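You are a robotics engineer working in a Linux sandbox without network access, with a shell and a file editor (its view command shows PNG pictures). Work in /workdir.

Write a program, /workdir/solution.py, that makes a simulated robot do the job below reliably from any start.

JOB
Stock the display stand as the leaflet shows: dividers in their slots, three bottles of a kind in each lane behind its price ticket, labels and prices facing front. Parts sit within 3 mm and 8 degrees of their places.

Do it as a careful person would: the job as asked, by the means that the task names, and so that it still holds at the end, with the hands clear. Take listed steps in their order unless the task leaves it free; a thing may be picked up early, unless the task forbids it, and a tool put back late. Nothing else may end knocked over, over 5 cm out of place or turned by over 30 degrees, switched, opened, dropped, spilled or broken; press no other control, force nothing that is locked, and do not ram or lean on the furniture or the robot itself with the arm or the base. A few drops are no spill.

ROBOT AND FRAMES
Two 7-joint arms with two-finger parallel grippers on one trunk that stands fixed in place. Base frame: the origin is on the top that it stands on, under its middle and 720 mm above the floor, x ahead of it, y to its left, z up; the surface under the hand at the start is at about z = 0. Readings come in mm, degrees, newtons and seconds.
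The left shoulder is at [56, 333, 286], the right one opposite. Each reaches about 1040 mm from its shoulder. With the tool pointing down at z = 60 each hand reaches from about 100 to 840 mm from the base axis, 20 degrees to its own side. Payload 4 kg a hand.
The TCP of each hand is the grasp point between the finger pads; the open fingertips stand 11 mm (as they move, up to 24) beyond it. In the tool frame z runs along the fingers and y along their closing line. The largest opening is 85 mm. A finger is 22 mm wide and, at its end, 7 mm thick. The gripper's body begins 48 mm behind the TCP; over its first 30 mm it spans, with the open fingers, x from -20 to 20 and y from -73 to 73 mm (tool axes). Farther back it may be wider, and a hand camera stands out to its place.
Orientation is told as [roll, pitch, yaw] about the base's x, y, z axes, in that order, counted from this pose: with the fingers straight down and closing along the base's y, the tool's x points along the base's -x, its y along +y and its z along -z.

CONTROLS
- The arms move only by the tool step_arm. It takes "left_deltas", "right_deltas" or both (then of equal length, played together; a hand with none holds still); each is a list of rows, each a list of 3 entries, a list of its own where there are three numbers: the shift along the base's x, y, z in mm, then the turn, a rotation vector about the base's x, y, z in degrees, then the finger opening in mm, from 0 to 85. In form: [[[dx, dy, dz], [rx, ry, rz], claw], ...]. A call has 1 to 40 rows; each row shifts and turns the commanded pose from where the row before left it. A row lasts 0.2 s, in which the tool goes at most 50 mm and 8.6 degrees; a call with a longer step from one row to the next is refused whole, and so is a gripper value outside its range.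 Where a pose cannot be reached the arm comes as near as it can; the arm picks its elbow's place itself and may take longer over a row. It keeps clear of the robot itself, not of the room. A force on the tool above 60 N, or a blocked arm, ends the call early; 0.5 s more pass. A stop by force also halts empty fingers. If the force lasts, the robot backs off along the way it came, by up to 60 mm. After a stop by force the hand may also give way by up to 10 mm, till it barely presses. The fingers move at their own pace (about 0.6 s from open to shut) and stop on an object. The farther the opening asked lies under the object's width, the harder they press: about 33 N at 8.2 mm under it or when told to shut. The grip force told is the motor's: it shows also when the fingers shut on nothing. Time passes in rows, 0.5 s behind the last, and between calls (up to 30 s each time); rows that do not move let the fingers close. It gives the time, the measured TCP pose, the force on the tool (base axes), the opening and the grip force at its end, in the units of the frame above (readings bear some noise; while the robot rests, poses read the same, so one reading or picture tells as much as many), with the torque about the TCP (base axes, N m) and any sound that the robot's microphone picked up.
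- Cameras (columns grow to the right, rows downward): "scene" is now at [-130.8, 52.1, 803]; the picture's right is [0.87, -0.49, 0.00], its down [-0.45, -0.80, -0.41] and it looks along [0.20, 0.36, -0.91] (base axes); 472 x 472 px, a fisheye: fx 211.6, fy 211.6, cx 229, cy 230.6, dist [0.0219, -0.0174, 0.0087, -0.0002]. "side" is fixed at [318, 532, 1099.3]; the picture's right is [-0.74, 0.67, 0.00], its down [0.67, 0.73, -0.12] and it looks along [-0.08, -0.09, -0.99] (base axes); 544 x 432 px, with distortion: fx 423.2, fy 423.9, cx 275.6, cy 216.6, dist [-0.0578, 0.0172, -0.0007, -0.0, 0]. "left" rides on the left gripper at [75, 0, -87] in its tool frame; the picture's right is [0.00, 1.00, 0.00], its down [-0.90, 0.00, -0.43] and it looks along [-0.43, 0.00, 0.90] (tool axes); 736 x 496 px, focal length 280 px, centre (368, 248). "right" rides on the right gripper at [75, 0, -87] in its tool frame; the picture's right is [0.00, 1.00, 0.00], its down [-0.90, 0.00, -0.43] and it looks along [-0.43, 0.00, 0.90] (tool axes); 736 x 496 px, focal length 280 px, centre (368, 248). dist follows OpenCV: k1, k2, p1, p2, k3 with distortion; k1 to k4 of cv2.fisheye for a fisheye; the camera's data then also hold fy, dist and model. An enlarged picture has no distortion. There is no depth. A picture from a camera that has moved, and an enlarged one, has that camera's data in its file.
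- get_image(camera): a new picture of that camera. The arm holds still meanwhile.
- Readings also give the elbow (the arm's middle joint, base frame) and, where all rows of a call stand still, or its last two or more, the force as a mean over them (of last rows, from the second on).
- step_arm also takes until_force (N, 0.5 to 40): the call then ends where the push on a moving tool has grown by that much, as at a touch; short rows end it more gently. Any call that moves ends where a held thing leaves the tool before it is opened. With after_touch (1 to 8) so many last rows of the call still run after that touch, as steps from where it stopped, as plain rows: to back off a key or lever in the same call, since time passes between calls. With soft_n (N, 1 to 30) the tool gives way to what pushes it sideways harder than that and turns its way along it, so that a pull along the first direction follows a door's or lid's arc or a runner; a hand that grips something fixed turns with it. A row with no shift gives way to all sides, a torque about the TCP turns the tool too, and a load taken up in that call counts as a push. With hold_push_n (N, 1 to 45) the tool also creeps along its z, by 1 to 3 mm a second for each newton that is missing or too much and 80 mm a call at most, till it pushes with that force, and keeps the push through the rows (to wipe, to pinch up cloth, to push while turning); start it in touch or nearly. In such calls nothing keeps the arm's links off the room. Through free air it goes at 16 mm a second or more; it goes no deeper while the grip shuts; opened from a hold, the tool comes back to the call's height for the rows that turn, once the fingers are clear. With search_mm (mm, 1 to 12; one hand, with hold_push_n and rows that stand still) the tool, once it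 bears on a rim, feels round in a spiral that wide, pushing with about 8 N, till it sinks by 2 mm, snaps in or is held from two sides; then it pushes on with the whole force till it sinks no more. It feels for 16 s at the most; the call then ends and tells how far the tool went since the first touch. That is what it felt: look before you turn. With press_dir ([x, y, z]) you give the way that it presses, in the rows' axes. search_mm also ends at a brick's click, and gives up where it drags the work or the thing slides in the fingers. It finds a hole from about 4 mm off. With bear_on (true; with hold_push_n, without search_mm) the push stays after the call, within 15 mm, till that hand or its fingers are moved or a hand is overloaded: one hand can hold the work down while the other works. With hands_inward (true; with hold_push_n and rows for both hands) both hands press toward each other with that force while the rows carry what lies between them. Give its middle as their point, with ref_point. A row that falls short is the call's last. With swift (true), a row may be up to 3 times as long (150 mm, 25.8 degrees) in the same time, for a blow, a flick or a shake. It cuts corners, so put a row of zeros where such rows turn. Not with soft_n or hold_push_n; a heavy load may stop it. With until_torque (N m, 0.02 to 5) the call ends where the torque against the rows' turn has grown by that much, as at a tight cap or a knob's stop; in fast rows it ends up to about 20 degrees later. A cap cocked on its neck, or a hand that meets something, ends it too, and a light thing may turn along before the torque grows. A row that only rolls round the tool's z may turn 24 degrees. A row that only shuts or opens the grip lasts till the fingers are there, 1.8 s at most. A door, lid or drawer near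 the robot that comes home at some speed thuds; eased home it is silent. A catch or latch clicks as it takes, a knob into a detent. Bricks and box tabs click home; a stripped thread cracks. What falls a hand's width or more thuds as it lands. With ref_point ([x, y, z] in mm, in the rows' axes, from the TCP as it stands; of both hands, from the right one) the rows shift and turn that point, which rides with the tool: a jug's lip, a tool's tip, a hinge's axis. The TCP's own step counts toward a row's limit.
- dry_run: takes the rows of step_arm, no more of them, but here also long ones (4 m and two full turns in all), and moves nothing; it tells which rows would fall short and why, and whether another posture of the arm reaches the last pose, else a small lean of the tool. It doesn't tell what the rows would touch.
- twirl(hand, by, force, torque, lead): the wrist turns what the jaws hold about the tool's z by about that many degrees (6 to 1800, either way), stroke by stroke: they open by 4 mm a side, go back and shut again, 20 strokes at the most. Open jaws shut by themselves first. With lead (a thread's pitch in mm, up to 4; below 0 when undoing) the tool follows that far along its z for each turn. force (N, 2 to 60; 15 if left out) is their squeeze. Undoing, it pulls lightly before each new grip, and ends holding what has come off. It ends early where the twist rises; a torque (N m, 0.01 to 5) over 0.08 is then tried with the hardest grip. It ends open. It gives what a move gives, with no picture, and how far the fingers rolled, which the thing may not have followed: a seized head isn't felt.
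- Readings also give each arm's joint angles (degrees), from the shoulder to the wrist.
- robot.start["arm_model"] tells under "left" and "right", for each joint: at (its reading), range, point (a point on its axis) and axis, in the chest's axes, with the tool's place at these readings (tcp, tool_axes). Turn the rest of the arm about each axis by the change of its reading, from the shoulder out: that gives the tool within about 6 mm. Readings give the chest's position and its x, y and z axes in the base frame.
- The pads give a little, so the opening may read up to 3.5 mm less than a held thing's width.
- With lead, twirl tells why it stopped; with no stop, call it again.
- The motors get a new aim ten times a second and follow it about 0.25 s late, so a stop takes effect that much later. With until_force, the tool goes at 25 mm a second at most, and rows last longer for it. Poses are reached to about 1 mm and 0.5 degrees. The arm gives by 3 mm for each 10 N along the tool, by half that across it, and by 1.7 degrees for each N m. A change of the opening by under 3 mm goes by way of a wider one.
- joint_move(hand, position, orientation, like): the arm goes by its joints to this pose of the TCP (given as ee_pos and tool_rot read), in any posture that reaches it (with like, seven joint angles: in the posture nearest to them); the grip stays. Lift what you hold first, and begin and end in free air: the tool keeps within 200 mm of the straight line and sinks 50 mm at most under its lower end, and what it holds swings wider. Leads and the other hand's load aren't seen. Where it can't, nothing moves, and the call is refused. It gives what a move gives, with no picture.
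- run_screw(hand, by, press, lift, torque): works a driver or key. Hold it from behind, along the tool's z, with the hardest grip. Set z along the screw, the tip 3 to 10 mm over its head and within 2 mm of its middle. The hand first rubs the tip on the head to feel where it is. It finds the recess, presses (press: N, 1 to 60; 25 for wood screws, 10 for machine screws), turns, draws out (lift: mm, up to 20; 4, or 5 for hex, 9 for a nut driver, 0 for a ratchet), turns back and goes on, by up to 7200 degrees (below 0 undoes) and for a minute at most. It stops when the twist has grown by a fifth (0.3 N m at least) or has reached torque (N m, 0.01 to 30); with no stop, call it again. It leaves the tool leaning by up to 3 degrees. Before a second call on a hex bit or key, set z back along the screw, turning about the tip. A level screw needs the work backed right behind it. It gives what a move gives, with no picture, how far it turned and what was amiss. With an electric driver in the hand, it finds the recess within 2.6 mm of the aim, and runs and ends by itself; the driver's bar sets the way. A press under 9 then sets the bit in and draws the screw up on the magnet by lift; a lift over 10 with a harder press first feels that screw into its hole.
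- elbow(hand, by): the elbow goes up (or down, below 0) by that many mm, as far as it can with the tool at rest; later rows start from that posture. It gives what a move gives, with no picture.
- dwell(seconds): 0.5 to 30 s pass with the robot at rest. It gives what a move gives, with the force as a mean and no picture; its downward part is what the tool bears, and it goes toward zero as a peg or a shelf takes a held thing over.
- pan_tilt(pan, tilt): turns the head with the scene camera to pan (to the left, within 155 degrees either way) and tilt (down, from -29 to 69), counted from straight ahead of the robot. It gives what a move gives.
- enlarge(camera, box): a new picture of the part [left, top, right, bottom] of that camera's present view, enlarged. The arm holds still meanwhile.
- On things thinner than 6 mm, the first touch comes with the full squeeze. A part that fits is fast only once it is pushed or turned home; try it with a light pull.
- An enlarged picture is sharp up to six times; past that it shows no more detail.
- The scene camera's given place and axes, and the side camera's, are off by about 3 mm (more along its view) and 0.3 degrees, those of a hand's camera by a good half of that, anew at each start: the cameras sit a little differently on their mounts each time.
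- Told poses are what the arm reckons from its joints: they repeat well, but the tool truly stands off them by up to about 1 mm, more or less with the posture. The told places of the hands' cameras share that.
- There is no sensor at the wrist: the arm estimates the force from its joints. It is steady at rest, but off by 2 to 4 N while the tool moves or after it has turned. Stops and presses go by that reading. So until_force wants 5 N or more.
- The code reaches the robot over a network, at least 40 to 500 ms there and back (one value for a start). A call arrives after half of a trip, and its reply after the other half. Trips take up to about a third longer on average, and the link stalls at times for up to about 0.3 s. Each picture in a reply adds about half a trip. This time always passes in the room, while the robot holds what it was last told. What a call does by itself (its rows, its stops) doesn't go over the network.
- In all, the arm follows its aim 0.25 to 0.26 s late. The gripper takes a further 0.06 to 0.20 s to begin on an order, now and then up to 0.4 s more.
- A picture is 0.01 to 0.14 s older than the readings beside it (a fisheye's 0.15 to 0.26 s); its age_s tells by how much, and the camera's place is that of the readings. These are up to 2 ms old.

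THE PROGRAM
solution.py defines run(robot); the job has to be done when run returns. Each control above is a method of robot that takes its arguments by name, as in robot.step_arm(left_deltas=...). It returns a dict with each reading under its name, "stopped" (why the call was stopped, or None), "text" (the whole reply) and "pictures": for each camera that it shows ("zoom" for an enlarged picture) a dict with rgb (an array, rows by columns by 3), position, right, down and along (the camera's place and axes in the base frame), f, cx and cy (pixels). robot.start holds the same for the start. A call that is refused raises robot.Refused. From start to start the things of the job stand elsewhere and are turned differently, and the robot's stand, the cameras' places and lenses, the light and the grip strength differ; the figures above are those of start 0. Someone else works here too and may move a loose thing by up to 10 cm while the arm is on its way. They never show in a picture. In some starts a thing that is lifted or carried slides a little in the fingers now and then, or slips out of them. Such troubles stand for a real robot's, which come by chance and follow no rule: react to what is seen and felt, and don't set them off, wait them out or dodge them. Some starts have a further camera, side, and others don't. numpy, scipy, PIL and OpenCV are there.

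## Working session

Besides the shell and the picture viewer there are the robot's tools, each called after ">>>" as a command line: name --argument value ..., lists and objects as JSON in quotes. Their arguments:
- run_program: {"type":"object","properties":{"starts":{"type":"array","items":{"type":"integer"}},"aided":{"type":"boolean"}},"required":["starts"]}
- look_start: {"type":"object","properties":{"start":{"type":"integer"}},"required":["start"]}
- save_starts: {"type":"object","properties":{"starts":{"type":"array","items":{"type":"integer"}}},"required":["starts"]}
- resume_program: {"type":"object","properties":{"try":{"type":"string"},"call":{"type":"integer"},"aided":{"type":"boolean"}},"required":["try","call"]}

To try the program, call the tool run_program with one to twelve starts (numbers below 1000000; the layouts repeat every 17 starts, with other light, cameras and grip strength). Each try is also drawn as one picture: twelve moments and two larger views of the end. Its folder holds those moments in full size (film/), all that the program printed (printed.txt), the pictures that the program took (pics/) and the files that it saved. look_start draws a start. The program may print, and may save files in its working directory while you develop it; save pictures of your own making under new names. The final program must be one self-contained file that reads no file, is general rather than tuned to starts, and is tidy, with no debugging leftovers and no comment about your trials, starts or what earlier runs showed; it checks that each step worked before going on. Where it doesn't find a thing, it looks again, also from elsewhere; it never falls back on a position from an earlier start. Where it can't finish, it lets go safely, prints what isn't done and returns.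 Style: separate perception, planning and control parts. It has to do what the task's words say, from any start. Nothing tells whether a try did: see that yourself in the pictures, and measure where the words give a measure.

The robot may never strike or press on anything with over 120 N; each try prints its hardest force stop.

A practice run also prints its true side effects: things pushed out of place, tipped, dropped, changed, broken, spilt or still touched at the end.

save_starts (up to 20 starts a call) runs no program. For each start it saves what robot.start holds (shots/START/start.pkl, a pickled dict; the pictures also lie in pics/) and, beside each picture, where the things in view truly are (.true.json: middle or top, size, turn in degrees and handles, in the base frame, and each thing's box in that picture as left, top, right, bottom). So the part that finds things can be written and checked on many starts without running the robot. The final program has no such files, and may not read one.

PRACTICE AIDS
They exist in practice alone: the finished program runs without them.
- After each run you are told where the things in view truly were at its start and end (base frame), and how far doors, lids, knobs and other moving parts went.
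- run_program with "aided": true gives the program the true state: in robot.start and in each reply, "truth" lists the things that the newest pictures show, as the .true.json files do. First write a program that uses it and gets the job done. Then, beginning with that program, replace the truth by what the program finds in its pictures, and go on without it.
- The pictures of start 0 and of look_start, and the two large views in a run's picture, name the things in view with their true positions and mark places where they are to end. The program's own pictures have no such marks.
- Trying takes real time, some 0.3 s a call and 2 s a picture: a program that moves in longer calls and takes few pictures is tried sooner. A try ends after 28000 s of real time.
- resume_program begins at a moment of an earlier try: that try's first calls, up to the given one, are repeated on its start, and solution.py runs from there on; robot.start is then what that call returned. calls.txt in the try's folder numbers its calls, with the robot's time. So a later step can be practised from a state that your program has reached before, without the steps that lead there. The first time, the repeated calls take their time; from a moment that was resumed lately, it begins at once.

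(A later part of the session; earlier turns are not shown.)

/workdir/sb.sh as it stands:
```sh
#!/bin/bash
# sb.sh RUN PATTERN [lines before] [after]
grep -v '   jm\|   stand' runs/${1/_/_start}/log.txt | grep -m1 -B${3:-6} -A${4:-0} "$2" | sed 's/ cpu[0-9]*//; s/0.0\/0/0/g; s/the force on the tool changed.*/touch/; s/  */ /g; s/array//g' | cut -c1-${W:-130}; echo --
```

```bash
cd /workdir && cat src/40_control.py && cat src/26_scene.py
```

```text
# ======================================================================================
# Control: moving the arms, and the steps of handling a part
# ======================================================================================

class Setback(Exception):
    """A step did not work out; the job looks again and plans anew."""


class Arm:
    """One arm with its gripper and camera. All moves start from the measured pose."""

    def __init__(self, robot, side):
        self.robot, self.side = robot, side
        model = robot.start["arm_model"][side]
        self.reach = Reach(np.add(robot.start["chest position"], [*model["point"][0][:2], model["point"][1][2]]))
        self.outward = np.sign(self.reach.shoulder[1])
        self._bearing_sign = np.sign(model["axis"][0][2])
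        self._spin_sign = np.sign(np.dot(model["axis"][6], model["tool_axes"][2]))
        self._read(robot.start)
        self.claw, self.load = WIDE_OPEN, None
        self.calibration = Calibration(np.eye(4), np.full(3, 200.0))
        self.lens = Lens(self.look())

    def _read(self, reply):
        self.pose = shift(*reply[f"{self.side}_ee_pos"])
        self.pose[:3, :3] = Rotation.from_euler("xyz", reply[f"{self.side}_tool_rot"], degrees=True).as_matrix()
        self.pose = self.pose @ TOOL_DOWN
        joints = reply[f"{self.side}_joint angles"]
        self.twist, self.last_joint = abs(joints[2]), self._spin_sign * joints[6]
        self.opening = float(np.clip(reply[f"{self.side}_width"], 0, WIDE_OPEN))
        return reply

    def look(self, points=None):
        """A new picture, enlarged on some points if they are given."""
        if points is None:
            picture = self.robot.get_image(camera=self.side)["pictures"][self.side]
        else:
            box = self.lens.box(moved(inverse(self.pose), points))
            picture = self.robot.enlarge(camera=self.side, box=box)["pictures"]["zoom"]
        return View(picture, self.pose, self.opening, self.calibration)

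    def _rows(self, legs, stride, twist=8.0):
        """Rows along legs, each a list of poses, with even steps inside each leg."""
        rows, here = [], self.pose
        for leg in legs:
            poses = [here, *leg]
            efforts = [max(gap(a, b) / stride, np.linalg.norm(turn_between(a, b)) / twist, 1e-6)
                       for a, b in zip(poses, poses[1:])]
            progress = np.r_[0, np.cumsum(efforts)]
            for mark in np.linspace(0, progress[-1], int(np.ceil(progress[-1])) + 1)[1:]:
                i = min(np.searchsorted(progress, mark), len(efforts)) - 1
                share, (a, b) = (mark - progress[i]) / efforts[i], poses[i:i + 2]
                there = turn(share * turn_between(a, b)) @ a
                there[:3, 3] = a[:3, 3] + share * (b - a)[:3, 3]
                rows.append([(there - here)[:3, 3].round(3).tolist(), turn_between(here, there).round(3).tolist(), self.claw])
                here = there
        return rows

    def _step(self, rows, **limits):
        reply = self._read(self.robot.step_arm(**{f"{self.side}_deltas": rows}, **limits))
        if self.load and ("left the tool" in (reply["stopped"] or "") or not self.holds(self.load.grasp.width)):
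            name, self.load = self.load.part.name, None
            raise Setback(f"the {name} slipped out of the {self.side} hand")
        return reply

    def holds(self, width):
        return max(width - 5, width / 2) < self.opening < width + 3

    def follow(self, *legs, stride=40.0, **limits):
        """Moves along the legs; returns why it ended early, or None."""
        rows = self._rows(legs, stride)
        for first in range(0, len(rows), 40):
            reply = self._step(rows[first:first + 40], **limits)
            if reply["stopped"]:
                return reply["stopped"]
        goal = legs[-1][-1]
        return "out of reach" if gap(self.pose, goal) > 6 or np.linalg.norm(turn_between(self.pose, goal)) > 4 else None

    def move(self, *legs, **settings):
        trouble = self.follow(*legs, **settings)
        if trouble:
            raise Setback(f"the {self.side} arm stopped: {trouble}")

    def creep(self, goal, stride=5.0):
        """Goes slowly toward a goal till it is there or touches something; returns the mm that are left."""
        for _ in range(6):
            before = self.pose
            if not self.follow([goal], stride=stride, until_force=7) or min(gap(self.pose, before), gap(self.pose, goal)) < 1.5:
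                break
        return gap(self.pose, goal)

    def can_follow(self, *legs):
        """Asks the robot, without moving, whether it could go along the legs."""
        rows = next(rows for rows in (self._rows(legs, 40.0 * k, 10.0 * k) for k in itertools.count(1)) if len(rows) <= 40)
        try:
            return "every row is in reach" in self.robot.dry_run(**{f"{self.side}_deltas": rows})["text"]
        except self.robot.Refused:
            return False

    def grip(self, claw):
        self.claw = float(claw)
        self.follow([self.pose])

    def ease_open(self, claw):
        """Opens step by step, so that no pad drags the part along."""
        for step in np.minimum([self.opening + 1.2, self.opening + 4.3, claw], min(claw, WIDE_OPEN)):
            if step != self.claw:
                self.grip(step)

    def reposture(self, station):
        """Goes by its joints to a station, with the elbow straight above the arm."""
        like = [self._bearing_sign * self.reach.bearing(station), 15, 0, 80, 0, 85, self._spin_sign * self.reach.spin(station)]
        orientation = Rotation.from_matrix((station @ TOOL_DOWN)[:3, :3]).as_euler("xyz", degrees=True)
        try:
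            self._read(self.robot.joint_move(hand=self.side, position=station[:3, 3].tolist(),
                                             orientation=orientation.tolist(), like=[float(angle) for angle in like]))
        except self.robot.Refused:
            self.move(self.reach.swing(self.pose, station, self.last_joint))
        if gap(self.pose, station) > 10:
            raise Setback(f"the {self.side} arm did not get to its station")


ON_LEVEL, ANY_WAY = (1, 1, 0, 0, 0, 1), (1, 1, 1, 1, 1, 1)


def guess_white(views):
    """Roughly the colour that a camera gives to white: that of the brightest pale surfaces in its views."""
    colours = np.vstack([view.rgb[::4, ::4].reshape(-1, 3) for view in views])
    return np.median(colours[colours.min(1) >= np.percentile(colours.min(1), 98)], axis=0)


def find_white(views, stand):
    """The colour that a camera gives to white, from the floor of the empty stand."""
    floor = moved(stand, grid(range(-100, 101, 10), range(-70, 71, 10), [STAND_FLOOR]))
    return np.median(np.vstack([view.colours(floor)[view.shows(floor)] for view in views]), axis=0) / FLOOR_LIGHTNESS


def best_views(views, points, others=(), most=5):
    """The views that show the most of some points from the nearest."""
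    def worth(view):
        return view.shows(points, others).mean() * view.focal / np.linalg.norm(view.eye - points.mean(0))
    return sorted(views, key=worth, reverse=True)[:most]


def tones_of(views, points, normal, others=(), facing=0.15):
    """The tones of points on a flat surface, from all the views that face it."""
    seen = [np.zeros((0, 3))]
    for view in views:
        shown = view.shows(points + 2 * normal, others) & (dot(unit(view.eye - points), normal) > facing)
        if shown.any():
            seen.append(view.tones(points[shown]))
    return np.vstack(seen)


def find_stand(views, last=None, stocked=()):
    """The stand's pose, or None. It is also sought where it was last; stocked are its parts, in its frame."""
    def fitted(pose):
        parts = [solid for part in stocked for solid in part.at(pose @ part.pose).solids]
        fits = [fit_pose(STAND, [view], pose, (3.5, 3.5, 3, 0.2, 0.2, 1), 12, parts)
                for view in best_views(views, moved(pose, STAND.core), most=4)]
        x, y, *_, yaw = np.median([fit.numbers for fit in fits], axis=0)
        return np.median([fit.support for fit in fits]), upright(*moved(pose, (x, y, 0))[:2], 0, heading(pose[:3, 0]) + yaw)

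    looks = [[Face(PALE, upright(0, 0, STAND_FLOOR, 90), (170, 232), "band"),
              Face(PALE, shift(z=48) @ turn(X * 14), (232, 209), "band")]]
    if stocked:
        wall = Face(PALE, shift(0, 100, 44) @ turn(X * 90), (232, 60))
        looks.append([part_face(part, part.pose) for part in [*stocked[-4:][::-1], stocked[0]]] + [wall])

    def guesses():
        yield from [] if last is None else [[last]]
        spotter = Spotter(views)
        for faces in looks:
            spotted = [pose for pose, _ in spotter.spot(faces, [np.eye(4)], ON_LEVEL)]
            for _ in range(4):
                yield from ([pose, pose @ turn(Z * 180)] for pose in spotted[:1])
                spotted = [pose for pose in spotted if gap(pose, spotted[0]) > 60]

    best = 0.65, None
    for poses in guesses():
        best = max(best, *(fitted(fitted(pose)[1]) for pose in poses), key=lambda pair: pair[0])
        if best[0] > 0.8:
            break
    return best[1]


def read_lanes(views, stand):
    """The lanes' products from left to right, by the colours of the headers on the back wall, or None."""
    headers = [tones_of(views, moved(stand, grid(x + np.arange(-26, 27, 2), [98.7], range(52, 69, 2))), -stand[:3, 1])
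               for x in LANES]
    if min(map(len, headers)) < 100:
        return None
    hues = np.array([header[:, 1:].mean(0) for header in headers])

    def agreement(products):
        return dot(unit(hues - hues.mean(0)), unit(tones(np.array([p.ticket_paint[-1] for p in products]))[:, 1:])).min()

    best = max(itertools.permutations(PRODUCTS), key=agreement)
    return best if agreement(best) > 0.3 else None


def face_points(plate, side, xs, zs):
    return moved(plate.pose, grid(xs, [side * plate.shape.thickness / 2], zs))


def lettering(ticket, height, view, others):
    """Evidence from one view, from -1 to 1, that the ticket's front has light letters at about a height."""
    middle = moved(ticket.pose, (0, -3, height))
    pixels_per_area = -np.linalg.det(view.project(middle + ticket.pose[:3, ::2].T) - view.project(middle))
    if pixels_per_area < 0.3 or not view.shows(middle[None], others, border=30).all():
        return 0.0
    points = face_points(ticket, -1, (-24, -22, 22, 24, *range(-7, 8)), height + np.arange(-8, 9))
    lightness = view.tones(points)[:, 0].reshape(19, -1)
    lighter = (lightness[4:].mean(0) - lightness[:4].mean(0)).max()
    return np.clip(lighter / 0.15 - 2, -1, 1) * min(pixels_per_area, 1)


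def read_ticket(ticket, views, others=()):
    """The ticket's pose with the price at its front and, if that is seen well enough, the name at its top."""
    yellow = 0.0
    for side in (-1, 1):
        points = face_points(ticket, side, range(-22, 23, 4), range(15, 28, 3))
        seen = tones_of(views, points, side * ticket.pose[:3, 1], others)
        yellow += side * (likeness(seen, YELLOW) - likeness(seen, ticket.product.ticket_paint)).sum()
    ticket = ticket.at(ticket.flipped(Z)) if yellow > 5 else ticket
    name_up = sum(lettering(ticket, 37, view, others) - lettering(ticket, 5, view, others) for view in views)
    return ticket.flipped(Y) if name_up < -0.7 else ticket.pose


def mantle(radius, heights):
    """Points all round a bottle at some heights, and their normals."""
    angles = np.repeat(np.linspace(0, 2 * np.pi, 16, endpoint=False), len(heights))
    normals = np.column_stack([np.cos(angles), np.sin(angles), 0 * angles])
    return radius * normals + np.outer(np.tile(heights, 16), Z), normals


def share_of(paint, part, patches, views, others):
    """How well some patches (points, normals) of a part show a paint, from 0 to 1; a half if out of sight."""
    seen = np.vstack([tones_of(views, moved(part.pose, points), normals @ part.pose[:3, :3].T, [*others, *part.solids], 0.3)
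                      for points, normals in patches])
    return likeness(seen, shaded(paint)).mean() if len(seen) > 4 else 0.5


def paint_share(part, views, others):
    """How well a bottle's cap or a plate's faces show their paint."""
    shape = part.shape
    if part.is_bottle:
        patches = [(grid((-11, 0, 11), (-11, 0, 11), [shape.height]), Z), mantle(shape.cap_radius, [shape.height - 4])]
    else:
        patches = [(grid(np.linspace(-0.4, 0.4, 9) * shape.length, [side * shape.thickness / 2], (14, 22, 30)), side * Y)
                   for side in (-1, 1)]
    return share_of(part_face(part).paint, part, patches, views, others)


def label_share(bottle, views, others):
    patch = mantle(bottle.shape.radius, np.linspace(*bottle.shape.label, 8)[1:-1])
    return share_of(bottle.product.label_paint, bottle, [patch], views, others)


def halo_share(plate, views, parts):
    """How much of a plate's paint is seen just outside its outline, where no other part is."""
    rings = [view.rgb[view.covered(plate.solids, 5) & ~view.covered(plate.solids + parts + view.hand)] / view.white
             for view in best_views(views, moved(plate.pose, plate.shape.core))]
    return likeness(tones(np.vstack(rings + [np.ones(3)])), part_face(plate).paint).mean()


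def unchanged_share(part, views):
    """How much of a part lies in unchanged parts of the views that could be compared with earlier ones."""
    points = moved(part.pose, part.shape.core)
    return np.mean(np.hstack([0] + [view.look_up(view.unchanged, points)[view.shows(points)] for view in views if view.unchanged.any()]))


def freedom(part, within):
    """How far a part may be off in its own axes: one that stands keeps its height and stays upright."""
    rise, tilt = (0.4, 0.1) if part.stands else (within / 3, 4.5 if part.shape is TICKET else 3.0)
    return within / 3, within / 3, rise, tilt, tilt, 0.001 if part.is_bottle else max(tilt, within / 5)


def fit_part(part, views, others, within, spread=None):
    middle = shift(z=part.shape.height / 2)

    def place(numbers):
        return [part.pose @ middle @ nudge(numbers) @ inverse(middle)] * len(views)

    return EdgeFit(part.shape, views, place, spread or freedom(part, within), others).search(within).refine()


def settled(part):
    """A part's pose, made exact if it nearly stands or lies flat, on the table or on the stand's floor."""
    shape, (length, normal, height) = part.shape, part.pose[:3, :3].T
    if part.is_bottle and part.tilt < 3.5:
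        posture = turn(Z * heading(length))
    elif part.is_bottle and abs(part.tilt - 90) < 3.5:
        posture = turn(Z * (heading(height) + 90)) @ lying(shape)
    elif abs(part.tilt - 90) < 3.5 and abs(length[2]) < 0.04:
        posture = turn(Z * heading(length)) @ lying(shape, Y * normal[2])
    else:
        return part.pose
    poses = [shift(*part.middle[:2], floor) @ posture for floor in (0, STAND_FLOOR)]
    return next((pose for pose in poses if abs(part.at(pose).middle[2] - part.middle[2]) < 3.5), part.pose)
< truncated lines 301-462 >
...      self.parts, self.holders, self.refuted = [], [], []
        self.clutter = self.first_views = None

    def on_stand(self, place):
        return place.at(self.stand @ place.pose)

    def over_stand(self, point, margin=0.0):
        return (abs(moved(inverse(self.stand), point)[..., :2]) < np.add((116, 101.5), margin)).all(-1)

    def centred_in_lane(self, tool):
        """A tool pose that closes across a lane, brought to the lane's very middle; any other stays as it is."""
        local = inverse(self.stand) @ tool
        lane = min(LANES, key=lambda x: abs(x - local[0, 3]))
        if not self.over_stand(tool[:3, 3]) or abs(lane - local[0, 3]) > 10 or abs(local[0, 1]) < 0.97:
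            return tool
        return self.stand @ upright(lane, *local[1:3, 3], -90 * np.sign(local[0, 1])) @ TOOL_DOWN

    def part_solids(self, without=None):
        return [solid for part in self.parts if part is not without for solid in part.solids]

    def solids(self, without=None):
        return STAND.at(self.stand) + self.holders + self.part_solids(without)

    def missing(self, kind):
        return sum(place.is_like(kind) for place in self.places) - sum(part.is_like(kind) for part in self.parts)

    def occupant(self, place):
        """The part that stands in a place, well or badly, or None."""
        misses = [(part.miss(self.on_stand(place))[0], part) for part in self.parts if part.is_like(place) and part.tilt < 20]
        return next((part for miss, part in misses if miss < 20), None)

    def is_filled(self, place, slack):
        """Whether a plate is home in its place, or a bottle within slack mm and as many degrees as go with that."""
        part, slack = self.occupant(place), slack if place.is_bottle else 0.5
        return part is not None and bool(np.all(np.array(part.miss(self.on_stand(place))) <= (slack, slack * 8 / 3)))

    def loose(self):
        """The parts that are not in a place."""
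        placed = [self.occupant(place) for place in self.places]
        return [part for part in self.parts if part not in placed]

    def strays(self):
        return [part for part in self.loose() if self.over_stand(moved(part.pose, part.shape.skin)).any()]

    def _blocks(self, part, place):
        way_in = [place.at(shift(z=height) @ self.stand @ place.pose) for height in (0, 40)]
        return any(part.overlaps(way) or way.overlaps(part) for way in way_in)

    def is_blocked(self, place, part):
        return any(self._blocks(stray, place) for stray in self.strays() if stray is not part)

    def candidates(self, place):
        """The parts of which one is to be moved next in order to fill a place."""
        strays = [part for part in self.strays() if part.is_bottle or part.is_like(place) or self._blocks(part, place)]
        return strays or [part for part in [self.occupant(place)] if part] or [part for part in self.loose() if part.is_like(place)]

    def neighbours(self, parts):
        """The bottles that may keep a hand from some parts, the nearest first."""
        def distance(other):
            return min((solid.distance(moved(part.pose, part.shape.skin)).min() for part in parts for solid in other.solids),
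                       default=np.inf)
        return sorted((other for other in self.parts if other.is_bottle and other not in parts and distance(other) < 50), key=distance)

    def move_stand(self, stand):
        for part in self.parts:
            if self.over_stand(part.middle):
                part.pose = stand @ inverse(self.stand) @ part.pose
        self.stand = stand

    def measure_stand(self, view, held=()):
        """Brings the stand's pose up to date from a close view; False if it isn't where it was."""
        fit = self._fit_stand(view, held)
        if fit.count > 50 and fit.support > (0.6 if fit.count > 120 else 0.8):
            self.move_stand(fit.pose)
        return fit.count <= 120 or fit.support > 0.6

    def _fit_stand(self, view, held=()):
        level = upright(*self.stand[:2, 3], 0, heading(self.stand[:3, 0]))
        return fit_pose(STAND, [view], level, (2, 2, 0.6, 0.08, 0.08, 0.5), 7, [*self.part_solids(), *held])

    def inspect(self, views):
        """Measures the parts in the stand against the stand itself; False if something isn't there."""
        fits = [fit for fit in map(self._fit_stand, views) if fit.support > 0.55]
        if len(fits) < 2:
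            return False
        views, count = [fit.views[0].carried(self.stand @ inverse(fit.pose)) for fit in fits], len(self.parts)
        for place, part in [(place, self.occupant(place)) for place in self.places if self.occupant(place)]:
            others = self.solids(part)
            if part.is_bottle:
                there = any(measure(part, views, others, within) for within in (10, 20))
            else:
                there = find_seat(part, self.on_stand(place), views, others)
            if not there:
                self.parts.remove(part)
            elif part.shape is TICKET:
                part.pose = read_ticket(part, views, others)
        return len(self.parts) == count

    def foremost_bottles(self):
        """The bottle at the front of each lane."""
        return list({place.product: self.occupant(place) for place in self.places
                     if place.is_bottle and self.occupant(place)}.values())

    def inspect_label(self, bottle, view):
        """Reads the label of a bottle in the stand from a close view."""
        others = self.solids(bottle)
        fit = fit_part(bottle, [view], others, 4)
        if fit.support > 0.45:
            find_front(bottle, [view.carried(bottle.pose @ inverse(fit.pose))], others)

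    def survey(self, views):
        """Finds anew all the parts but those that are in their places."""
        self.parts = [part for part in map(self.occupant, self.places) if part]
        self.first_views, placed = self.first_views or views, len(self.parts)
        for view in views:
            view.compare(self.first_views)
        doubtful = self._admit_clear(self._standing_bottles(views), views, 0.45)
        doubtful += self._admit_clear(self._racked_plates(views), views, 0.28)
        for kind in self._missing_kinds():
            doubtful += self._fallen(kind, views) + self._in_lanes(kind, views)
        self._admit_likeliest(doubtful, views)
        for part in self.parts[placed:]:
            self.holders += holder_of(part) if part.stands and not part.is_bottle else []
            self._find_front(part, views)
        self.clutter = Clutter(views, self.solids(), self.stand)

    def _missing_kinds(self):
        return list({place.name: place for place in self.places if self.missing(place)}.values())

    def _has_room_for(self, part):
        may_touch = not part.stands or self.over_stand(part.middle)
        return self.missing(part) and not any(part.overlaps(other, may_touch) or other.overlaps(part, may_touch)
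                                              for other in self.parts)

    def _is_refuted(self, part):
        return any(part.is_like(other) and part.miss(other)[0] < 12 for other in self.refuted)

    def _credibility(self, part, views):
        """Measures a supposed part, and tells from 0 to 1 how well its edges and paints are seen."""
        others = self.solids()
        views = best_views(views, moved(part.pose, part.shape.core), others)
        support = measure(part, views, others, 8)
        if support and not part.stands:
            support = measure(part, views, others, 8)
        return support * np.sqrt(paint_share(part, views, others) * (label_share(part, views, others) if part.is_bottle else 0.5))

    def _admit_clear(self, guesses, views, least):
        """Takes up the (score, part) guesses that score well and bear measuring; returns the next best parts."""
        for part in distinct(guesses, least, 30):
            if self._has_room_for(part) and not self._is_refuted(part) and self._credibility(part, views) > 0.2:
                self.parts.append(part)
        return distinct([(score, part) for score, part in guesses if score > 0.15 and self._has_room_for(part)], 0.15, 8)

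    def _likelihood(self, part, views):
        """A stricter credibility. What seemed to lie there from the outset is hardly a fallen part."""
        likelihood = self._credibility(part, views) * (0.4 if self._is_refuted(part) else 1)
        if likelihood and not part.is_bottle:
            likelihood *= 1 - halo_share(part, views, self.part_solids())
        if likelihood and not part.stands:
            likelihood *= (1 - 0.9 * unchanged_share(part, views)) * (1 - self._sunk_share(part)) ** 3
        return likelihood

    def _admit_likeliest(self, parts, views):
        rated = [(self._likelihood(part, views), part) for part in parts if self._has_room_for(part)]
        for credibility, part in sorted(rated, key=lambda pair: -pair[0]):
            if credibility > 0.1 and self._has_room_for(part):
                self.parts.append(part)

    def _standing_bottles(self, views):
        """Guesses, as (score, part), of bottles that stand on the table or in the stand."""
        spotter = Spotter(views, self.part_solids())
        return [(score, kind.at(pose)) for kind in self._missing_kinds() if kind.is_bottle for floor in (0, STAND_FLOOR)
                for pose, score in spotter.spot([part_face(kind)], [shift(z=floor)], (1, 1, 0, 0, 0, 0))
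                if self.over_stand(pose[:3, 3]) == (floor > 0)]

    def _racked_plates(self, views):
        """Guesses, as (score, part), of dividers in their rack and tickets in their strip."""
        spotter = Spotter(views, self.part_solids())
        bands = {TICKET: Face(WOOD, shift(z=8), (70, 36), "band"),
                 DIVIDER: Face(SLATE, shift(z=DIVIDER.height), (DIVIDER.length, DIVIDER.thickness), "band")}
        return [(score, kind.at(pose)) for kind in self._missing_kinds() if not kind.is_bottle
                for pose, score in spotter.spot([part_face(kind), bands[kind.shape]], [shift(z=HOLDER_FLOOR)], ON_LEVEL)
                if not self.over_stand(pose[:3, 3])]

    def _fallen(self, kind, views):
        """Supposed parts of a kind that lie on the table, lie in the stand, or lean anywhere."""
        shape, flat, spotter = kind.shape, lying(kind.shape), Spotter(views, self.part_solids() + [MAST], 0.7)
        if kind.is_bottle:
            faces = [Face(shaded(paint), shift(z=np.mean(ends)) @ turn(X * 90), (2 * radius, np.ptp(ends)))
                     for paint, radius, ends in ((kind.product.label_paint, shape.radius, shape.label),
                                                 (kind.product.cap_paint, shape.cap_radius, shape.cap))]
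            leans = [shift(z=height) @ turn(X * roll) @ flat for height, roll in ((0, 0), (14, 0), (45, 0), (35, -40))]
        else:
            faces = [Face(shaded(part_face(kind).paint), part_face(kind).pose, (shape.length, shape.height))]
            leans = [shift(z=height) @ turn(tip) @ flat for height in (20, 35, 55)
                     for tip in (0 * X, 30 * X, 60 * X, 90 * X, 45 * Y, 90 * Y)[:4 if shape is DIVIDER else 6]]
        round_stand = np.add.outer(self.stand[:2, 3], (-150, 150))
        searches = (([flat], ON_LEVEL, REACHED_AREA, 8), ([shift(z=STAND_FLOOR) @ flat], ON_LEVEL, round_stand, 4),
                    (leans, ANY_WAY, WORK_AREA, 10))
        return [part for postures, freedoms, area, most in searches
                for part in distinct([(score, kind.at(pose)) for pose, score in spotter.spot(faces, postures, freedoms, area)
                                      if score > 0.12 and self._rests(kind.at(pose))], 0.12, most)]

    def _in_lanes(self, kind, views):
        """Supposed bottles of a kind that lie along a lane, where the dividers hide much of them."""
        others, found = self.solids(), []
        views = best_views(views, moved(self.stand, grid(LANES, (-50, 0, 50), [50])), others)
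        for yaw in (0, 180) if kind.is_bottle else ():
            bottles = [kind.at(self.stand @ upright(x, STAND_MIDDLE + y, STAND_FLOOR, yaw) @ lying(kind.shape))
                       for x in LANES for y in range(-36, 37, 8)]
            found += distinct([(paint_share(bottle, views, others) * label_share(bottle, views, others), bottle)
                               for bottle in bottles if self._has_room_for(bottle)], 0.05, 3)
        return found

    def _sunk_share(self, part):
        """How much of a supposed part would stick in the table, the stand or a holder."""
        points = moved(part.pose, part.shape.core) + 2 * Z
        return np.mean(np.min([solid.distance(points) for solid in [TABLE, *STAND.at(self.stand), *self.holders]], axis=0) < 0)

    def _rests(self, part):
        """Whether a part could lie as it is supposed to: on the table or on a known thing."""
        points = moved(part.pose, part.shape.skin)
        return (points[:, 2].min() > -12 and MAST.distance(part.middle) > 30
                and min(solid.distance(points).min() for solid in [TABLE, *self.solids()]) < 12)

    def _find_front(self, part, views):
        """Turns a part's pose so that its top is up and its front is where the print says."""
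        others = self.solids(part)
        views = best_views(views, moved(part.pose, part.shape.core), others, 10)
        if not part.is_bottle and part.tilt > 90:
            part.pose = part.flipped(X)
        if part.shape is TICKET:
            part.pose = read_ticket(part, views, others)
        if part.is_bottle and part.tilt < 20:
            find_front(part, views, others)
            part.clarity = min(part.clarity, CLEAR / 2)


def distinct(guesses, least, most):
    """Copies of the best parts of (score, part) guesses that lie apart, up to so many of a kind."""
    parts = []
    for score, part in sorted(guesses, key=lambda pair: -pair[0]):
        alike = [other for other in parts if other.is_like(part)]
        if score > least and len(alike) < most and all(np.linalg.norm(other.middle - part.middle) > 6 for other in alike):
            parts.append(part.at(part.pose))
    return parts


def ground_paint(plate):
    return plate.product.ticket_paint if plate.product else SLATE


def part_face(part, pose=np.eye(4)):
    """The top of a bottle's cap, or the face of a plate."""
    shape = part.shape
    if part.is_bottle:
        return Face(part.product.cap_paint, pose @ shift(z=shape.height), 2 * [2 * shape.cap_radius], "disc")
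    paint = ground_paint(part) + (YELLOW if part.product else ())
    return Face(paint, pose @ shift(z=shape.height / 2) @ turn(X * 90), (shape.length, shape.height))


def holder_of(plate):
    """The piece of the rack or of the ticket strip in which a plate stands."""
    if plate.product:
        return [block((-44, 44), (-18, 18), (-HOLDER_FLOOR, 8)).at(plate.pose)]
    return [block(xs, (-18, 18), (-HOLDER_FLOOR, top)).at(plate.pose)
            for xs, top in (((-58, -42), 15), ((-42, 42), 0), ((42, 58), 15))]
```

```bash
cd /workdir && grep -n 'Setback\|INSPECT' runs/027_start212/log.txt | cut -c1-200; ./sb.sh 027_212 'lutein bottle is not' 12 60 | cut -c1-220
```

```text
50:INSPECT [177 338s cpu34] True 0.0/0 0.0/0 0.0/0 0.0/0 - - - - - - - - - - - - 
94:INSPECT [308 580s cpu41] True 0.0/0 0.0/0 0.0/0 0.0/0 0.0/0 0.0/0 0.0/0 - - - - - - - - - 
137:INSPECT [405 728s cpu50] True 0.0/0 0.0/0 0.0/0 0.0/0 0.0/0 0.0/0 0.0/0 0.1/0 0.3/0 1.6/0 - - - - - - 
160:Setback: the lutein bottle is not where it was
165:INSPECT [486 885s cpu56] True 0.0/0 0.0/0 0.0/0 0.0/0 0.0/0 0.0/0 0.0/0 0.2/0 0.6/1 1.7/1 0.7/0 - - - - - 
197:INSPECT [548 986s cpu73] True 0.0/0 0.0/0 0.0/0 0.0/0 - 0.0/0 0.0/0 0.2/0 0.5/1 1.6/1 0.6/1 0.9/0 0.9/0 - - - 
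212:Setback: the iron ticket is not where it was
215:Setback: there is no spot for the iron ticket
222:INSPECT [629 1152s cpu77] True 0.0/0 0.0/0 0.0/0 0.0/0 - 0.0/0 0.0/0 7.2/0 0.9/1 1.9/1 0.7/1 0.8/0 1.3/0 - - - 
230:Setback: no iron ticket is in reach
235:INSPECT [677 1269s cpu103] True 0.0/0 0.0/0 0.0/0 0.0/0 - 0.0/0 0.0/0 7.1/0 0.3/1 1.6/1 0.7/0 0.9/0 1.3/0 - - - 
243:Setback: no iron ticket is in reach
249:INSPECT [726 1390s cpu128] True 0.0/0 0.0/0 0.0/0 0.0/0 - 0.0/0 0.0/0 7.4/0 0.3/1 1.8/1 0.6/1 0.7/1 1.3/0 - - - 
274:INSPECT [786 1519s cpu156] True 0.0/0 0.0/0 0.0/0 0.0/0 0.0/0 0.0/0 0.0/0 7.2/0 0.3/1 1.6/1 0.6/1 0.6/1 1.3/0 - - - 
291:INSPECT [822 1568s cpu159] True 0.0/0 0.0/0 0.0/0 0.0/0 0.0/0 0.0/0 0.0/0 1.5/0 0.3/1 1.6/1 0.7/1 0.8/1 1.0/1 - - - 
336:INSPECT [909 1699s cpu167] True 0.0/0 0.0/0 0.0/0 0.0/0 0.0/0 0.0/0 0.0/0 1.4/0 0.6/1 1.6/1 0.6/1 0.6/1 0.8/1 1.1/0 1.5/0 2.1/0 
 measure True iron bottle 1 [-0.5 1.2 0.3] sup 0.93 terr [-1.3 1. -0.1] yaw 0 tilt 0/0
 label -1.4 24
 in hand [-0.4 0.9 -0.8] sup 0.92 w 46.5 terr [-1.3 1.2 1.2] yaw -0 tilt 0/0
 label -1.4 24
 in hand [ 0.2 -0.1 -0.4] sup 0.93 w 46.5 terr [-1.1 1.8 1.1] yaw -1 tilt 0/0
 release [428 771s] [ 0.42 -0.45 1. ] [-1.6, 0.2, 4.7]
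 off centre 0.3 sup 0.82 [-0.04 0.07 -0.32]
== [433 778s] lutein bottle 11
 can_take True left lutein bottle [200. 34. 50.] g58 w41/49 lean0 direct twist 14.5
 measure True lutein bottle 1 [ 0.3 1.2 -0.1] sup 0.81 terr [-0.3 1.6 -0.6] yaw 1 tilt 0/0
 label -1.3 22
 measure False lutein bottle 1 [0. 0. 0.] sup 0.06 terr [ 25.7 -74.4 -0.6] yaw -3 tilt 0/0
Setback: the lutein bottle is not where it was
survey [477 871s]
INSPECT [486 885s] True 0 0 0 0 0 0 0 0.2/0 0.6/1 1.7/1 0.7/0 - - - - - 
 true 1.5/0 0.4/0 1.2/0 0.6/0 1.1/0 1.0/0 0.5/0 1.5/0 - 2.0/1 1.0/0 - - - - -
 label -1.1 16
 label -0.4 21
 label -0.5 15
surveyed [489 885s] []
== [489 885s] lutein bottle 11
 can_take True right lutein bottle [173. 111. 50.] g166 w41/49 lean0 direct twist 6.5
 measure True lutein bottle 1 [ 2.2 -1.8 -0.2] sup 0.77 terr [ 0.6 -0.5 -0.9] yaw -0 tilt 0/0
 label -0.5 15
 measure True lutein bottle 1 [ 0.1 0.5 -0.1] sup 0.84 terr [ 0.7 0. -1. ] yaw -1 tilt 0/0
 label 0.5 19
 in hand [-0.1 -0.1 0.1] sup 0.76 w 40.9 terr [ 0.7 -0.1 -0.1] yaw -0 tilt 0/0
 label -26.0 1
 in hand [ 0.1 0.3 -0.2] sup 0.69 w 40.9 terr [ 0. -0.1 -0.1] yaw -0 tilt 0/0
 release [509 931s] [ 0.42 0.11 -0.06] [0.1, 0.0, 0.3]
 off centre 0.9 sup 0.79 [0.25 0.83 0.11]
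== [514 937s] fish oil bottle 12
 can_take True right fish oil bottle [324. 39. 47.] g31 w39/47 lean0 direct twist 31.7
 measure True fish oil bottle 1 [ 0.9 -1. -0.2] sup 0.67 terr [ 1.4 -0.8 -0.5] yaw -1 tilt 0/0
 label 2.1 9
 measure True fish oil bottle 1 [-0.9 0.2 0.2] sup 0.71 terr [ 0.5 -0.5 -0.3] yaw 1 tilt 0/0
 label -0.3 14
 in hand [ 0.1 -0.5 0.5] sup 0.77 w 39.6 terr [ 0.6 -1.5 0.6] yaw 1 tilt 0/0
 label -2.4 10
 in hand [-0.2 -0.1 -0.8] sup 0.83 w 39.6 terr [-0. -1. -0.2] yaw 1 tilt 0/0
 release [534 968s] [-0.51 0.62 0.07] [0.5, -1.7, 1.8]
 off centre 1.1 sup 0.74 [ 0.17 1.11 -0.12]
INSPECT [548 986s] True 0 0 0 0 - 0 0 0.2/0 0.5/1 1.6/1 0.6/1 0.9/0 0.9/0 - - - 
 true 1.5/0 0.4/0 1.2/0 0.6/0 1.1/0 1.0/0 0.5/0 1.5/0 - 2.0/1 1.0/0 0.9/0 1.7/0 - - -
 label 0.2 20
 label -0.4 15
 label -0.2 9
== [551 986s] iron ticket 4
 can_take True right iron ticket [204. -72. 35.] g38 w2/14 lean150 regrasp twist 1.1
 measure True iron ticket 1 [ 0.4 0.9 -2.9] sup 0.97 terr [ 1. -0.4 -2.6] yaw -180 tilt 178/0
 measure True iron ticket 2 [-0. -0. 1.2] sup 0.62 terr [ 1. -0.4 -1.3] yaw -179 tilt 180/0
 can_take True right iron ticket [204. -71. 34.] g38 w2/14 lean150 regrasp twist 11.8
 measure True iron ticket 3 [-0.3 0.8 1. ] sup 0.73 terr [ 0.7 0.4 -0.3] yaw -180 tilt 180/0
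 handover [566 1008s] right ('g16 w2/14 lean30', ([343., 73., 327.]))
 measure True iron ticket 1 [ 0.7 -1.4 -2.2] sup 0.96 terr [ 1.5 -1.2 -2.1] yaw -175 tilt 103/78
 measure False iron ticket 2 [0. 0. 0.] sup 0.74 terr [ 1.5 -1.2 -2.1] yaw -175 tilt 103/78
Setback: the iron ticket is not where it was
 rest [576 1036s] False
Setback: there is no spot for the iron ticket
 ! 578 ["stopped in row 17 (right hand): touch
 ! 579 ["stopped in row 2 (right hand): touch
survey [619 1131s]
INSPECT [629 1152s] True 0 0 0 0 - 0 0 7.2/0 0.9/1 1.9/1 0.7/1 0.8/0 1.3/0 - - - 
 true 1.5/0 0.4/0 1.2/0 0.6/0 - 1.0/0 0.5/0 8.3/11 - 2.0/1 1.0/0 0.9/0 1.7/0 - - -
 label 0.7 14
 label -0.0 22
 label -0.2 16
surveyed [632 1152s] [] 
 TRUE price ticket [369.0, 83.0, 1.0] tilt 90
== [632 1152s] iron ticket 4
Setback: no iron ticket is in reach
survey [668 1255s]
INSPECT [677 1269s] True 0 0 0 0 - 0 0 7.1/0 0.3/1 1.6/1 0.7/0 0.9/0 1.3/0 - - - 
--
```

```bash
cd /workdir && sed -n '/^def settled/,/^class Scene/p' src/26_scene.py
```

```text
def settled(part):
    """A part's pose, made exact if it nearly stands or lies flat, on the table or on the stand's floor."""
    shape, (length, normal, height) = part.shape, part.pose[:3, :3].T
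    if part.is_bottle and part.tilt < 3.5:
        posture = turn(Z * heading(length))
    elif part.is_bottle and abs(part.tilt - 90) < 3.5:
        posture = turn(Z * (heading(height) + 90)) @ lying(shape)
    elif abs(part.tilt - 90) < 3.5 and abs(length[2]) < 0.04:
        posture = turn(Z * heading(length)) @ lying(shape, Y * normal[2])
    else:
        return part.pose
    poses = [shift(*part.middle[:2], floor) @ posture for floor in (0, STAND_FLOOR)]
    return next((pose for pose in poses if abs(part.at(pose).middle[2] - part.middle[2]) < 3.5), part.pose)


def slide_to_rims(plate, views, others):
    """A shift in a plate's plane that is clearly needed for its paint to end at its rims.

    An edge fit can be content with two opposite rims, or take the print for the other two.
    """
    half, paint = np.array([plate.shape.length, 0, plate.shape.height]) / 2, shaded(ground_paint(plate))
    slides, total = np.arange(-40.0, 41), np.zeros(3)
    for along, across in ((X, Z), (Z, X)):
        marks = np.multiply.outer(half @ along + np.array([-3, 3]), (-1, 1))[..., None] + slides
        points = moved(plate.pose, half * Z + marks[..., None, None] * along + np.outer(np.linspace(-0.7, 0.7, 5), half * across))
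        merit, weight = 0, 1
        for view in views:
            inner, outer = view.tones(points)
            seen = view.shows(points, others).all(0) * abs(unit(view.eye - plate.middle) @ plate.pose[:3, 1])
            merit = merit + (seen * likeness(inner, paint) * contrast_of(inner, outer)).sum((0, 2))
            weight = weight + seen.sum((0, 2))
        merit = ndimage.uniform_filter1d(merit / weight, 3)
        if merit.max() > 2 * merit[abs(slides) < 3].max() + 0.1:
            total += slides[merit.argmax()] * along
    return total


def measure(part, views, others, within):
    """Brings a part's pose up to date and returns the share of its edges that are seen; 0 if it isn't there."""
    fit = fit_part(part, views, others, within)
    slide = np.zeros(3) if part.is_bottle or fit.support < 0.3 else slide_to_rims(part.at(fit.pose), views, others)
    if slide.any():
        fit = max(fit, fit_part(part.at(fit.pose @ shift(*slide)), views, others, within), key=lambda fit: fit.support)
    if fit.support < 0.45 or paint_share(part.at(fit.pose), views, others) < (0.2 if fit.support < 0.8 else 0.05):
        return 0.0
    part.pose = fit.pose if part.stands else settled(part.at(fit.pose))
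    return fit.support


def find_seat(plate, place, views, others):
    """Gives a plate the pose of its place, or a raised one if it has not gone home; False if it isn't there."""
    plate.pose, half = place.pose, plate.shape.length / 2
    fit = fit_part(plate, views, others, 12, (1.5, 0.2, 4, 1.0, 180 / half, 0.15))
    home = fit_part(plate, views, others, 2, (0.5, 0.3, 0.1, 1.5, 0.05, 0.15))
    rise = moved(inverse(place.pose) @ fit.pose, grid((-half, half), [0], [0]))[:, 2].max()
    if rise > 6 and fit.support > max(home.support + 0.06, 0.5) and fit.count > 100:
        plate.pose = fit.pose
    return paint_share(plate, views, others) > 0.15


def find_front(bottle, views, others):
    """Turns a standing bottle's pose to where its label is, unless that is known better already."""
    angle, clarity = read_label(bottle, views, others)
    if clarity > min(bottle.clarity, CLEAR):
        bottle.pose, bottle.clarity = bottle.pose @ turn(Z * angle), clarity


def fit_in_hand(part, view, spread, window):
    """Fits a held part's pose; spread holds shifts along the tool's axes, and turns about the pads."""
    pads = view.tool @ shift(z=fingertip(view.opening) - 8)

    def place(numbers):
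        return [pads @ nudge(numbers) @ inverse(pads) @ part.pose]

    return EdgeFit(part.shape, [view], place, spread).search(window, 4000).refine()


def see_held_bottle(bottle, view, others):
    """A held bottle's pose, as its own hand's camera shows it. Its label is seen at a slant, so slight turns count less."""
    fit = fit_in_hand(bottle, view, (1, 1, 5, 0.1, 0.1, 0.01), 16)
    bottle = bottle.at(fit.pose) if fit.support > 0.5 else bottle
    angle, clarity = read_label(bottle, [view], others)
    return bottle.pose @ turn(Z * (clarity > CLEAR and abs(angle) < 18) * angle**3 / (angle**2 + 25))


def see_released_bottle(bottle, view, others):
    """The pose of a bottle that stands between the open fingers."""
    fit = fit_part(bottle, [view], others, 8)
    return fit.pose if fit.support > 0.45 else bottle.pose


def see_held_plate(plate, view):
    """A held plate's pose, as its own hand's camera shows it edge-on."""
    fit = fit_in_hand(plate, view, (0.01, 0.5, 0.01, 0.15, 0.01, 0.15), 3)
    plate = plate.at(fit.pose) if fit.support > 0.5 else plate
    return plate.pose @ shift(*find_slide(plate, view))


def find_slide(plate, view):
    """How a plate that is seen edge-on is shifted in its own plane: its rim is even from corner to corner."""
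    shape, side = plate.shape, np.sign(view.tool[:3, 0] @ plate.pose[:3, 0])
    eye = moved(inverse(plate.pose), view.eye) * [1, 0, 1]
    corners = grid([side * shape.length / 2], [0], [shape.height, 0]) - eye

    def bearings(rays):
        return np.maximum.accumulate(np.arctan2(side * rays[..., 0], -rays[..., 2]), axis=-1)

    steps = np.arange(bearings(corners)[0] - 0.1, bearings(corners)[1] + 0.1, 0.001)
    distances = np.interp(steps, bearings(corners), np.linalg.norm(corners, axis=1))
    rim = eye + distances[:, None] * np.column_stack([side * np.sin(steps), 0 * steps, -np.cos(steps)])
    seen = view.tones(moved(plate.pose, rim[:, None] + np.outer(np.linspace(-0.3, 0.3, 9), shape.thickness * Y))).mean(1)
    sharp, smooth = [np.linalg.norm(ndimage.gaussian_filter1d(seen, blur, axis=0, order=1), axis=1) for blur in (2, 10)]
    change = view.shows(moved(plate.pose, rim)) * np.maximum(sharp - smooth - 0.004, 0)
    edge = change / (change + 0.02)
    slides = grid(np.arange(-8, 8, 0.2), [0], np.arange(-8, 3, 0.5))
    marks = bearings(corners + slides[:, None])
    on_rim = (steps < marks[:, 1:] - 0.015) & (abs(steps - marks[:, :1]) > 0.015)
    at_corners = np.interp(marks, steps, ndimage.maximum_filter1d(edge, 3)).sum(1)
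    merit = at_corners - (edge * on_rim).max(1) - slides**2 @ [0.04, 0, 0.012]
    return np.minimum(slides[merit.argmax()], (8, 0, 0)) * (merit.max() > 0.3)


class Clutter:
    """Where the table is bare, and the space that unknown things, such as the leaflet, may take up.

    Space is free if some view looks through it at the table or at a known thing. A wall is supposed at
    the table's far edge, with room for what may stand out from it.
    """

    CELL = 15.0

    def __init__(self, views, known, stand):
        self.axes = [np.arange(0, 850, self.CELL), np.arange(*WORK_AREA[1], self.CELL), np.arange(0, 300, self.CELL)]
        points, size = grid(*self.axes), [len(axis) for axis in self.axes]
        around = moved(stand, grid(range(-200, 201, 10), range(-200, 201, 10), [0]))
        around = around[np.min([solid.distance(around) for solid in known], axis=0) > 15]
        table = np.median(tones_of(views, around, Z), axis=0)
        bare = free = shown = 0
        for view in views:
            open_ = ~view.covered(view.hand, 6)
            on_table = ndimage.binary_erosion(self._like_table(view.tones() - table), iterations=3)
            bare = bare + view.look_up(np.float32(on_table & open_), points)
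            free = free + view.look_up(np.float32((on_table | view.covered(known, 4)) & open_), points)
            shown = shown + view.look_up(np.float32(open_), points)
        beyond_robot = (points[:, 0] > 280) & (points[:, 2] < points[:, 0] - 280)
        taken = ndimage.binary_opening(((free == 0) & (shown >= 3) & beyond_robot).reshape(size), np.ones((2, 2, 2)))
        self._room = (ndimage.distance_transform_edt(~taken) - ndimage.distance_transform_edt(taken) - 0.5) * self.CELL
        self._bare = ndimage.distance_transform_edt(bare.reshape(size)[..., 0] >= 2) * self.CELL
        farthest = ((self._bare > 2 * self.CELL) * self.axes[0][:, None]).max(0)
        edge = max(np.percentile(farthest, 95) + 2 * self.CELL, WORK_AREA[0][1] + self.CELL)
        self.wall = along_y([(edge, 0), (2000, 0), (2000, 900), (edge - 70, 900), (edge - 70, 150)], (-2000, 2000))

    @staticmethod
    def _like_table(differences):
        """Where tones differ from the table's no more than light, shade and their warm and cool casts explain."""
        lighter, redder, bluer = cv2.split(cv2.GaussianBlur(differences, (0, 0), 1.5))
        cooler, greener = (bluer - redder) / 2, -(bluer + redder) / 2
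        return (abs(lighter) < 0.7) & (abs(cooler) < 0.15) & (greener < 0.08) & (greener > 0.2 * cooler.clip(0) - 0.035)

    def room(self, points):
        """The distance from each point to unknown things; below 0 within them."""
        cells = (points - [axis[0] for axis in self.axes]) / self.CELL
        above = np.maximum(points[..., 2] - self.axes[2][-1], 0)
        return ndimage.map_coordinates(self._room, np.moveaxis(cells, -1, 0), order=1, mode="nearest") + 3 * above

    def bare_spots(self, radius):
        return grid(*self.axes[:2], [0])[self._bare.ravel() > radius]


class Scene:
```

```bash
cd /workdir && cat devlib.py | head -120; sed -n '/^class Part/,/^def /p' src/16_parts.py; cat t53.py
```

```text
import glob,pickle,json,sys,os,time
for _f in sorted(glob.glob('/workdir/src/*.py')): exec(compile(open(_f).read(),_f,'exec'))
def draw(view,items,sc=1,gain=1.0,col=(0,0,255),hand=False):
    im=np.clip(view.rgb[...,::-1]*gain,0,255).astype(np.uint8)
    im=cv2.resize(im,None,fx=sc,fy=sc,interpolation=cv2.INTER_CUBIC)
    pts=[]
    for shape,pose in items:
        e=shape.edges(moved(inverse(pose),view.eye)); p=moved(pose,e[:,:3]); pts.append(p[view.shows(p)])
    if hand: pts+=[s.edge_points(1)[0] for s in view.hand]
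    for p in pts:
        for u in (view.project(p)+.5)*sc-.5:
            if abs(u).max()<5000: cv2.circle(im,tuple(np.round(u*16).astype(int).tolist()),10,col,-1,cv2.LINE_AA,4)
    return im
def sheet(ims,cols,name='v/a.png',sc=1):
    h=max(i.shape[0] for i in ims);w=max(i.shape[1] for i in ims)
    W=np.zeros((h*((len(ims)+cols-1)//cols),w*cols,3),np.uint8)
    for j,i in enumerate(ims): W[(j//cols)*h:(j//cols)*h+i.shape[0],(j%cols)*w:(j%cols)*w+i.shape[1]]=i
    if sc!=1: W=cv2.resize(W,None,fx=sc,fy=sc,interpolation=cv2.INTER_AREA)
    cv2.imwrite('/workdir/'+name,W)
np.set_printoptions(suppress=True,linewidth=200,precision=2)
exec(open('/workdir/dev_spy.py').read().split('def true_parts')[1].split('LOG=[]')[0].join(['def true_parts','']))
def load(d,tags=None):
    L=pickle.load(open(d+'/log.pkl','rb')); F=sorted((f for f in glob.glob(d+'/pics/*.png') if '/000_' not in f),key=lambda f:int(os.path.basename(f).split('_')[0])); out=[]
    assert len(L)==len(F),(len(L),len(F))
    for l,f in zip(L,F):
        if tags and l['tag'] not in tags: continue
        p=json.load(open(f[:-4]+'.json')); p['rgb']=cv2.imread(f)[...,::-1]
        v=View(p,l['tool'],l['opening'],Calibration(l['mount'],l.get('white',np.full(3,200.)))); v.l=l; v.f=f; out.append(v)
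    return out
def all_truth(V):
    P=[];S=None
    for v in V:
        s,ps=true_parts(v.l['truth']); S=s if s is not None else S
        P+=[p for p in ps if not any(gap(p.pose,q.pose)<10 for q in P)]
    for p,pr in zip(sorted([p for p in P if p.shape is TICKET],key=lambda p:p.pose[1,3]),(IRON,FISH_OIL,LUTEIN)): p.product=pr
    return S,P

def survey_views(d):
    V=load(d,['survey']); L=pickle.load(open(d+'/log.pkl','rb'))
    for side in('left','right'):
        vs=[v for v in V if v.l['side']==side]; w=guess_white(vs)
        ms=[l['mount'] for l in L if l['side']==side]
        for v in vs: v.calibrate(Calibration(ms[-1],w))
    return V
KINDS={p.name:p for p in leaflet_places(PRODUCTS)}
def scene_of(v):
    sc=Scene(v.l['stand'],PRODUCTS); sc.parts=[KINDS[n].at(p) for n,p in v.l['parts']]; return sc
def lazy(d):
    L=pickle.load(open(d+'/log.pkl','rb')); F=sorted((f for f in glob.glob(d+'/pics/*.png') if '/000_' not in f),key=lambda f:int(os.path.basename(f).split('_')[0]))
    for l,f in zip(L,F): l['f']=f
    return L[:len(F)]
def view_of(l):
    f=l['f']; p=json.load(open(f[:-4]+'.json')); p['rgb']=cv2.imread(f)[...,::-1]
    v=View(p,l['tool'],l['opening'],Calibration(l['mount'],l.get('white',np.full(3,200.)))); v.l=l; v.f=f; return v

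def first_survey(d):
    """views of the first survey, uncalibrated, and a function that calibrates them"""
    L=lazy(d); V=[view_of(l) for l in L if l['tag']=='survey' and l['n']<45][:16]
    for s in('left','right'):
        vs=[v for v in V if v.l['side']==s]; w=guess_white(vs)
        for v in vs: v.calibrate(Calibration(np.eye(4),w))
    def cal(S):
        for s in('left','right'):
            vs=[v for v in V if v.l['side']==s]; C=[view_of(l) for l in L if '_calibrate' in l['tag'] and l['side']==s][:3]
            c=Calibration([l['mount'] for l in L if l['side']==s][-1],find_white(C or vs,S))
            for v in vs: v.calibrate(c)
    return V,cal
class Part:
    """A divider, ticket or bottle, or the place of one. clarity tells how well a bottle's label was read."""
    shape: Shape
    product: Product
    pose: np.ndarray
    clarity: float = 0.0

    @property
    def is_bottle(self):
        return isinstance(self.shape, BottleShape)

    @property
    def name(self):
        return f"{self.product.name} {'bottle' if self.is_bottle else 'ticket'}" if self.product else "divider"

    @property
    def middle(self):
        return moved(self.pose, Z * self.shape.height / 2)

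    @property
    def solids(self):
        return self.shape.at(self.pose)

    @property
    def tilt(self):
        return angle_between(self.pose[:3, 2], Z)

    @property
    def stands(self):
        return self.tilt < 2.5

    @property
    def twins(self):
        """The upright poses in which the part looks the same."""
        return [self.pose, self.pose @ turn(Z * 180)] if self.shape is DIVIDER else [self.pose]

    def at(self, pose):
        return Part(self.shape, self.product, pose, self.clarity)

    def flipped(self, axis):
        """The part's pose after half a turn about one of its axes through its middle."""
        return self.pose @ shift(z=self.shape.height / 2) @ turn(axis * 180) @ shift(z=-self.shape.height / 2)

    def is_like(self, other):
        return self.shape is other.shape and self.product is other.product

    def overlaps(self, other, may_touch=False):
        """Whether the part's core reaches into another part or, of two plates, comes close to it."""
        points = moved(inverse(other.pose) @ self.pose, self.shape.core)
        distances = np.min([solid.distance(points) for solid in other.shape.solids], axis=0)
        if self.is_bottle or other.is_bottle:
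            return distances.min() < (-4 if may_touch else 0)
        return np.mean(distances < 5) > (0.4 if may_touch else 0)

    def miss(self, place):
        """How many mm and degrees the part is off a place."""
        angle = min(np.linalg.norm(turn_between(self.pose, pose)) for pose in place.twins)
        return np.linalg.norm(self.middle - place.middle), angle


def lying(shape, up=Y):
# verbose replay of re-surveys for plates
import sys; sys.argv[0]='x'; exec(open('t38.py').read())
_c=Scene._likelihood; R=[]; IMS=[]
def c(s,p,v):
    m=p.middle; r=_c(s,p,v)
    if v is not s.first_views: R.append((r,p,m))
    return r
Scene._likelihood=c
for a in sys.argv[1:]:
    d,*ks=a.split(':'); out,H=resurveys('runs/'+d.replace('_','_start'))
    for k in map(int,ks) if ks else range(len(out)):
        t=time.time(); R.clear(); V,sc=replay(*out[k],H); T={}
        if os.environ.get('I'): V+=[view_of(l) for l in out[k][1][:3] if 'inspect' in l['tag']]
        sc.survey(V)
        for v in V:
            for x in v.l['truth'] or []: T[x['name'],tuple(np.round(np.array(x['centre'])/20))]=x
        print(d,k,'%.0fs'%(time.time()-t),'missing',[n for n,p in KINDS.items() if sc.missing(p)],'TRUE',[(x['name'][:12],x['centre'],x['tilt']) for x in T.values() if x['tilt']>4])
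        n=0
        for r,p,m in sorted(R,key=lambda x:-x[0]):
            x=min(T.values(),key=lambda x:np.linalg.norm(x['centre']-p.middle)); e=p.middle-x['centre']
            if p.tilt<1 and x['tilt']<4 and (np.linalg.norm(e)<4 or p.name=='lutein bottle'): continue
            n+=1
            if n<=int(os.environ.get('N',3)) or p in sc.parts: print('  ','*' if p in sc.parts else ' ','%.2f'%r,p.name,p.middle.round(),e.round(1),'%.0f/%.0f'%(p.tilt,x['tilt']),flush=True)
        if os.environ.get('D'):
            for p in [p for p in sc.loose() if p.tilt>1]:
                for v in best_views(V,moved(p.pose,p.shape.core),sc.solids(p)):
                    c0=(v.project(p.middle)+.5)*3; s=3*(p.shape.length*.5+40)*v.focal/np.linalg.norm(v.eye-p.middle)
                    IMS.append(cv2.resize(cv2.getRectSubPix(draw(v,[(p.shape,p.pose)],3),(int(2*s),int(2*s)),tuple(map(float,c0))),(260,260),interpolation=cv2.INTER_CUBIC))
if IMS: sheet(IMS,5)
```

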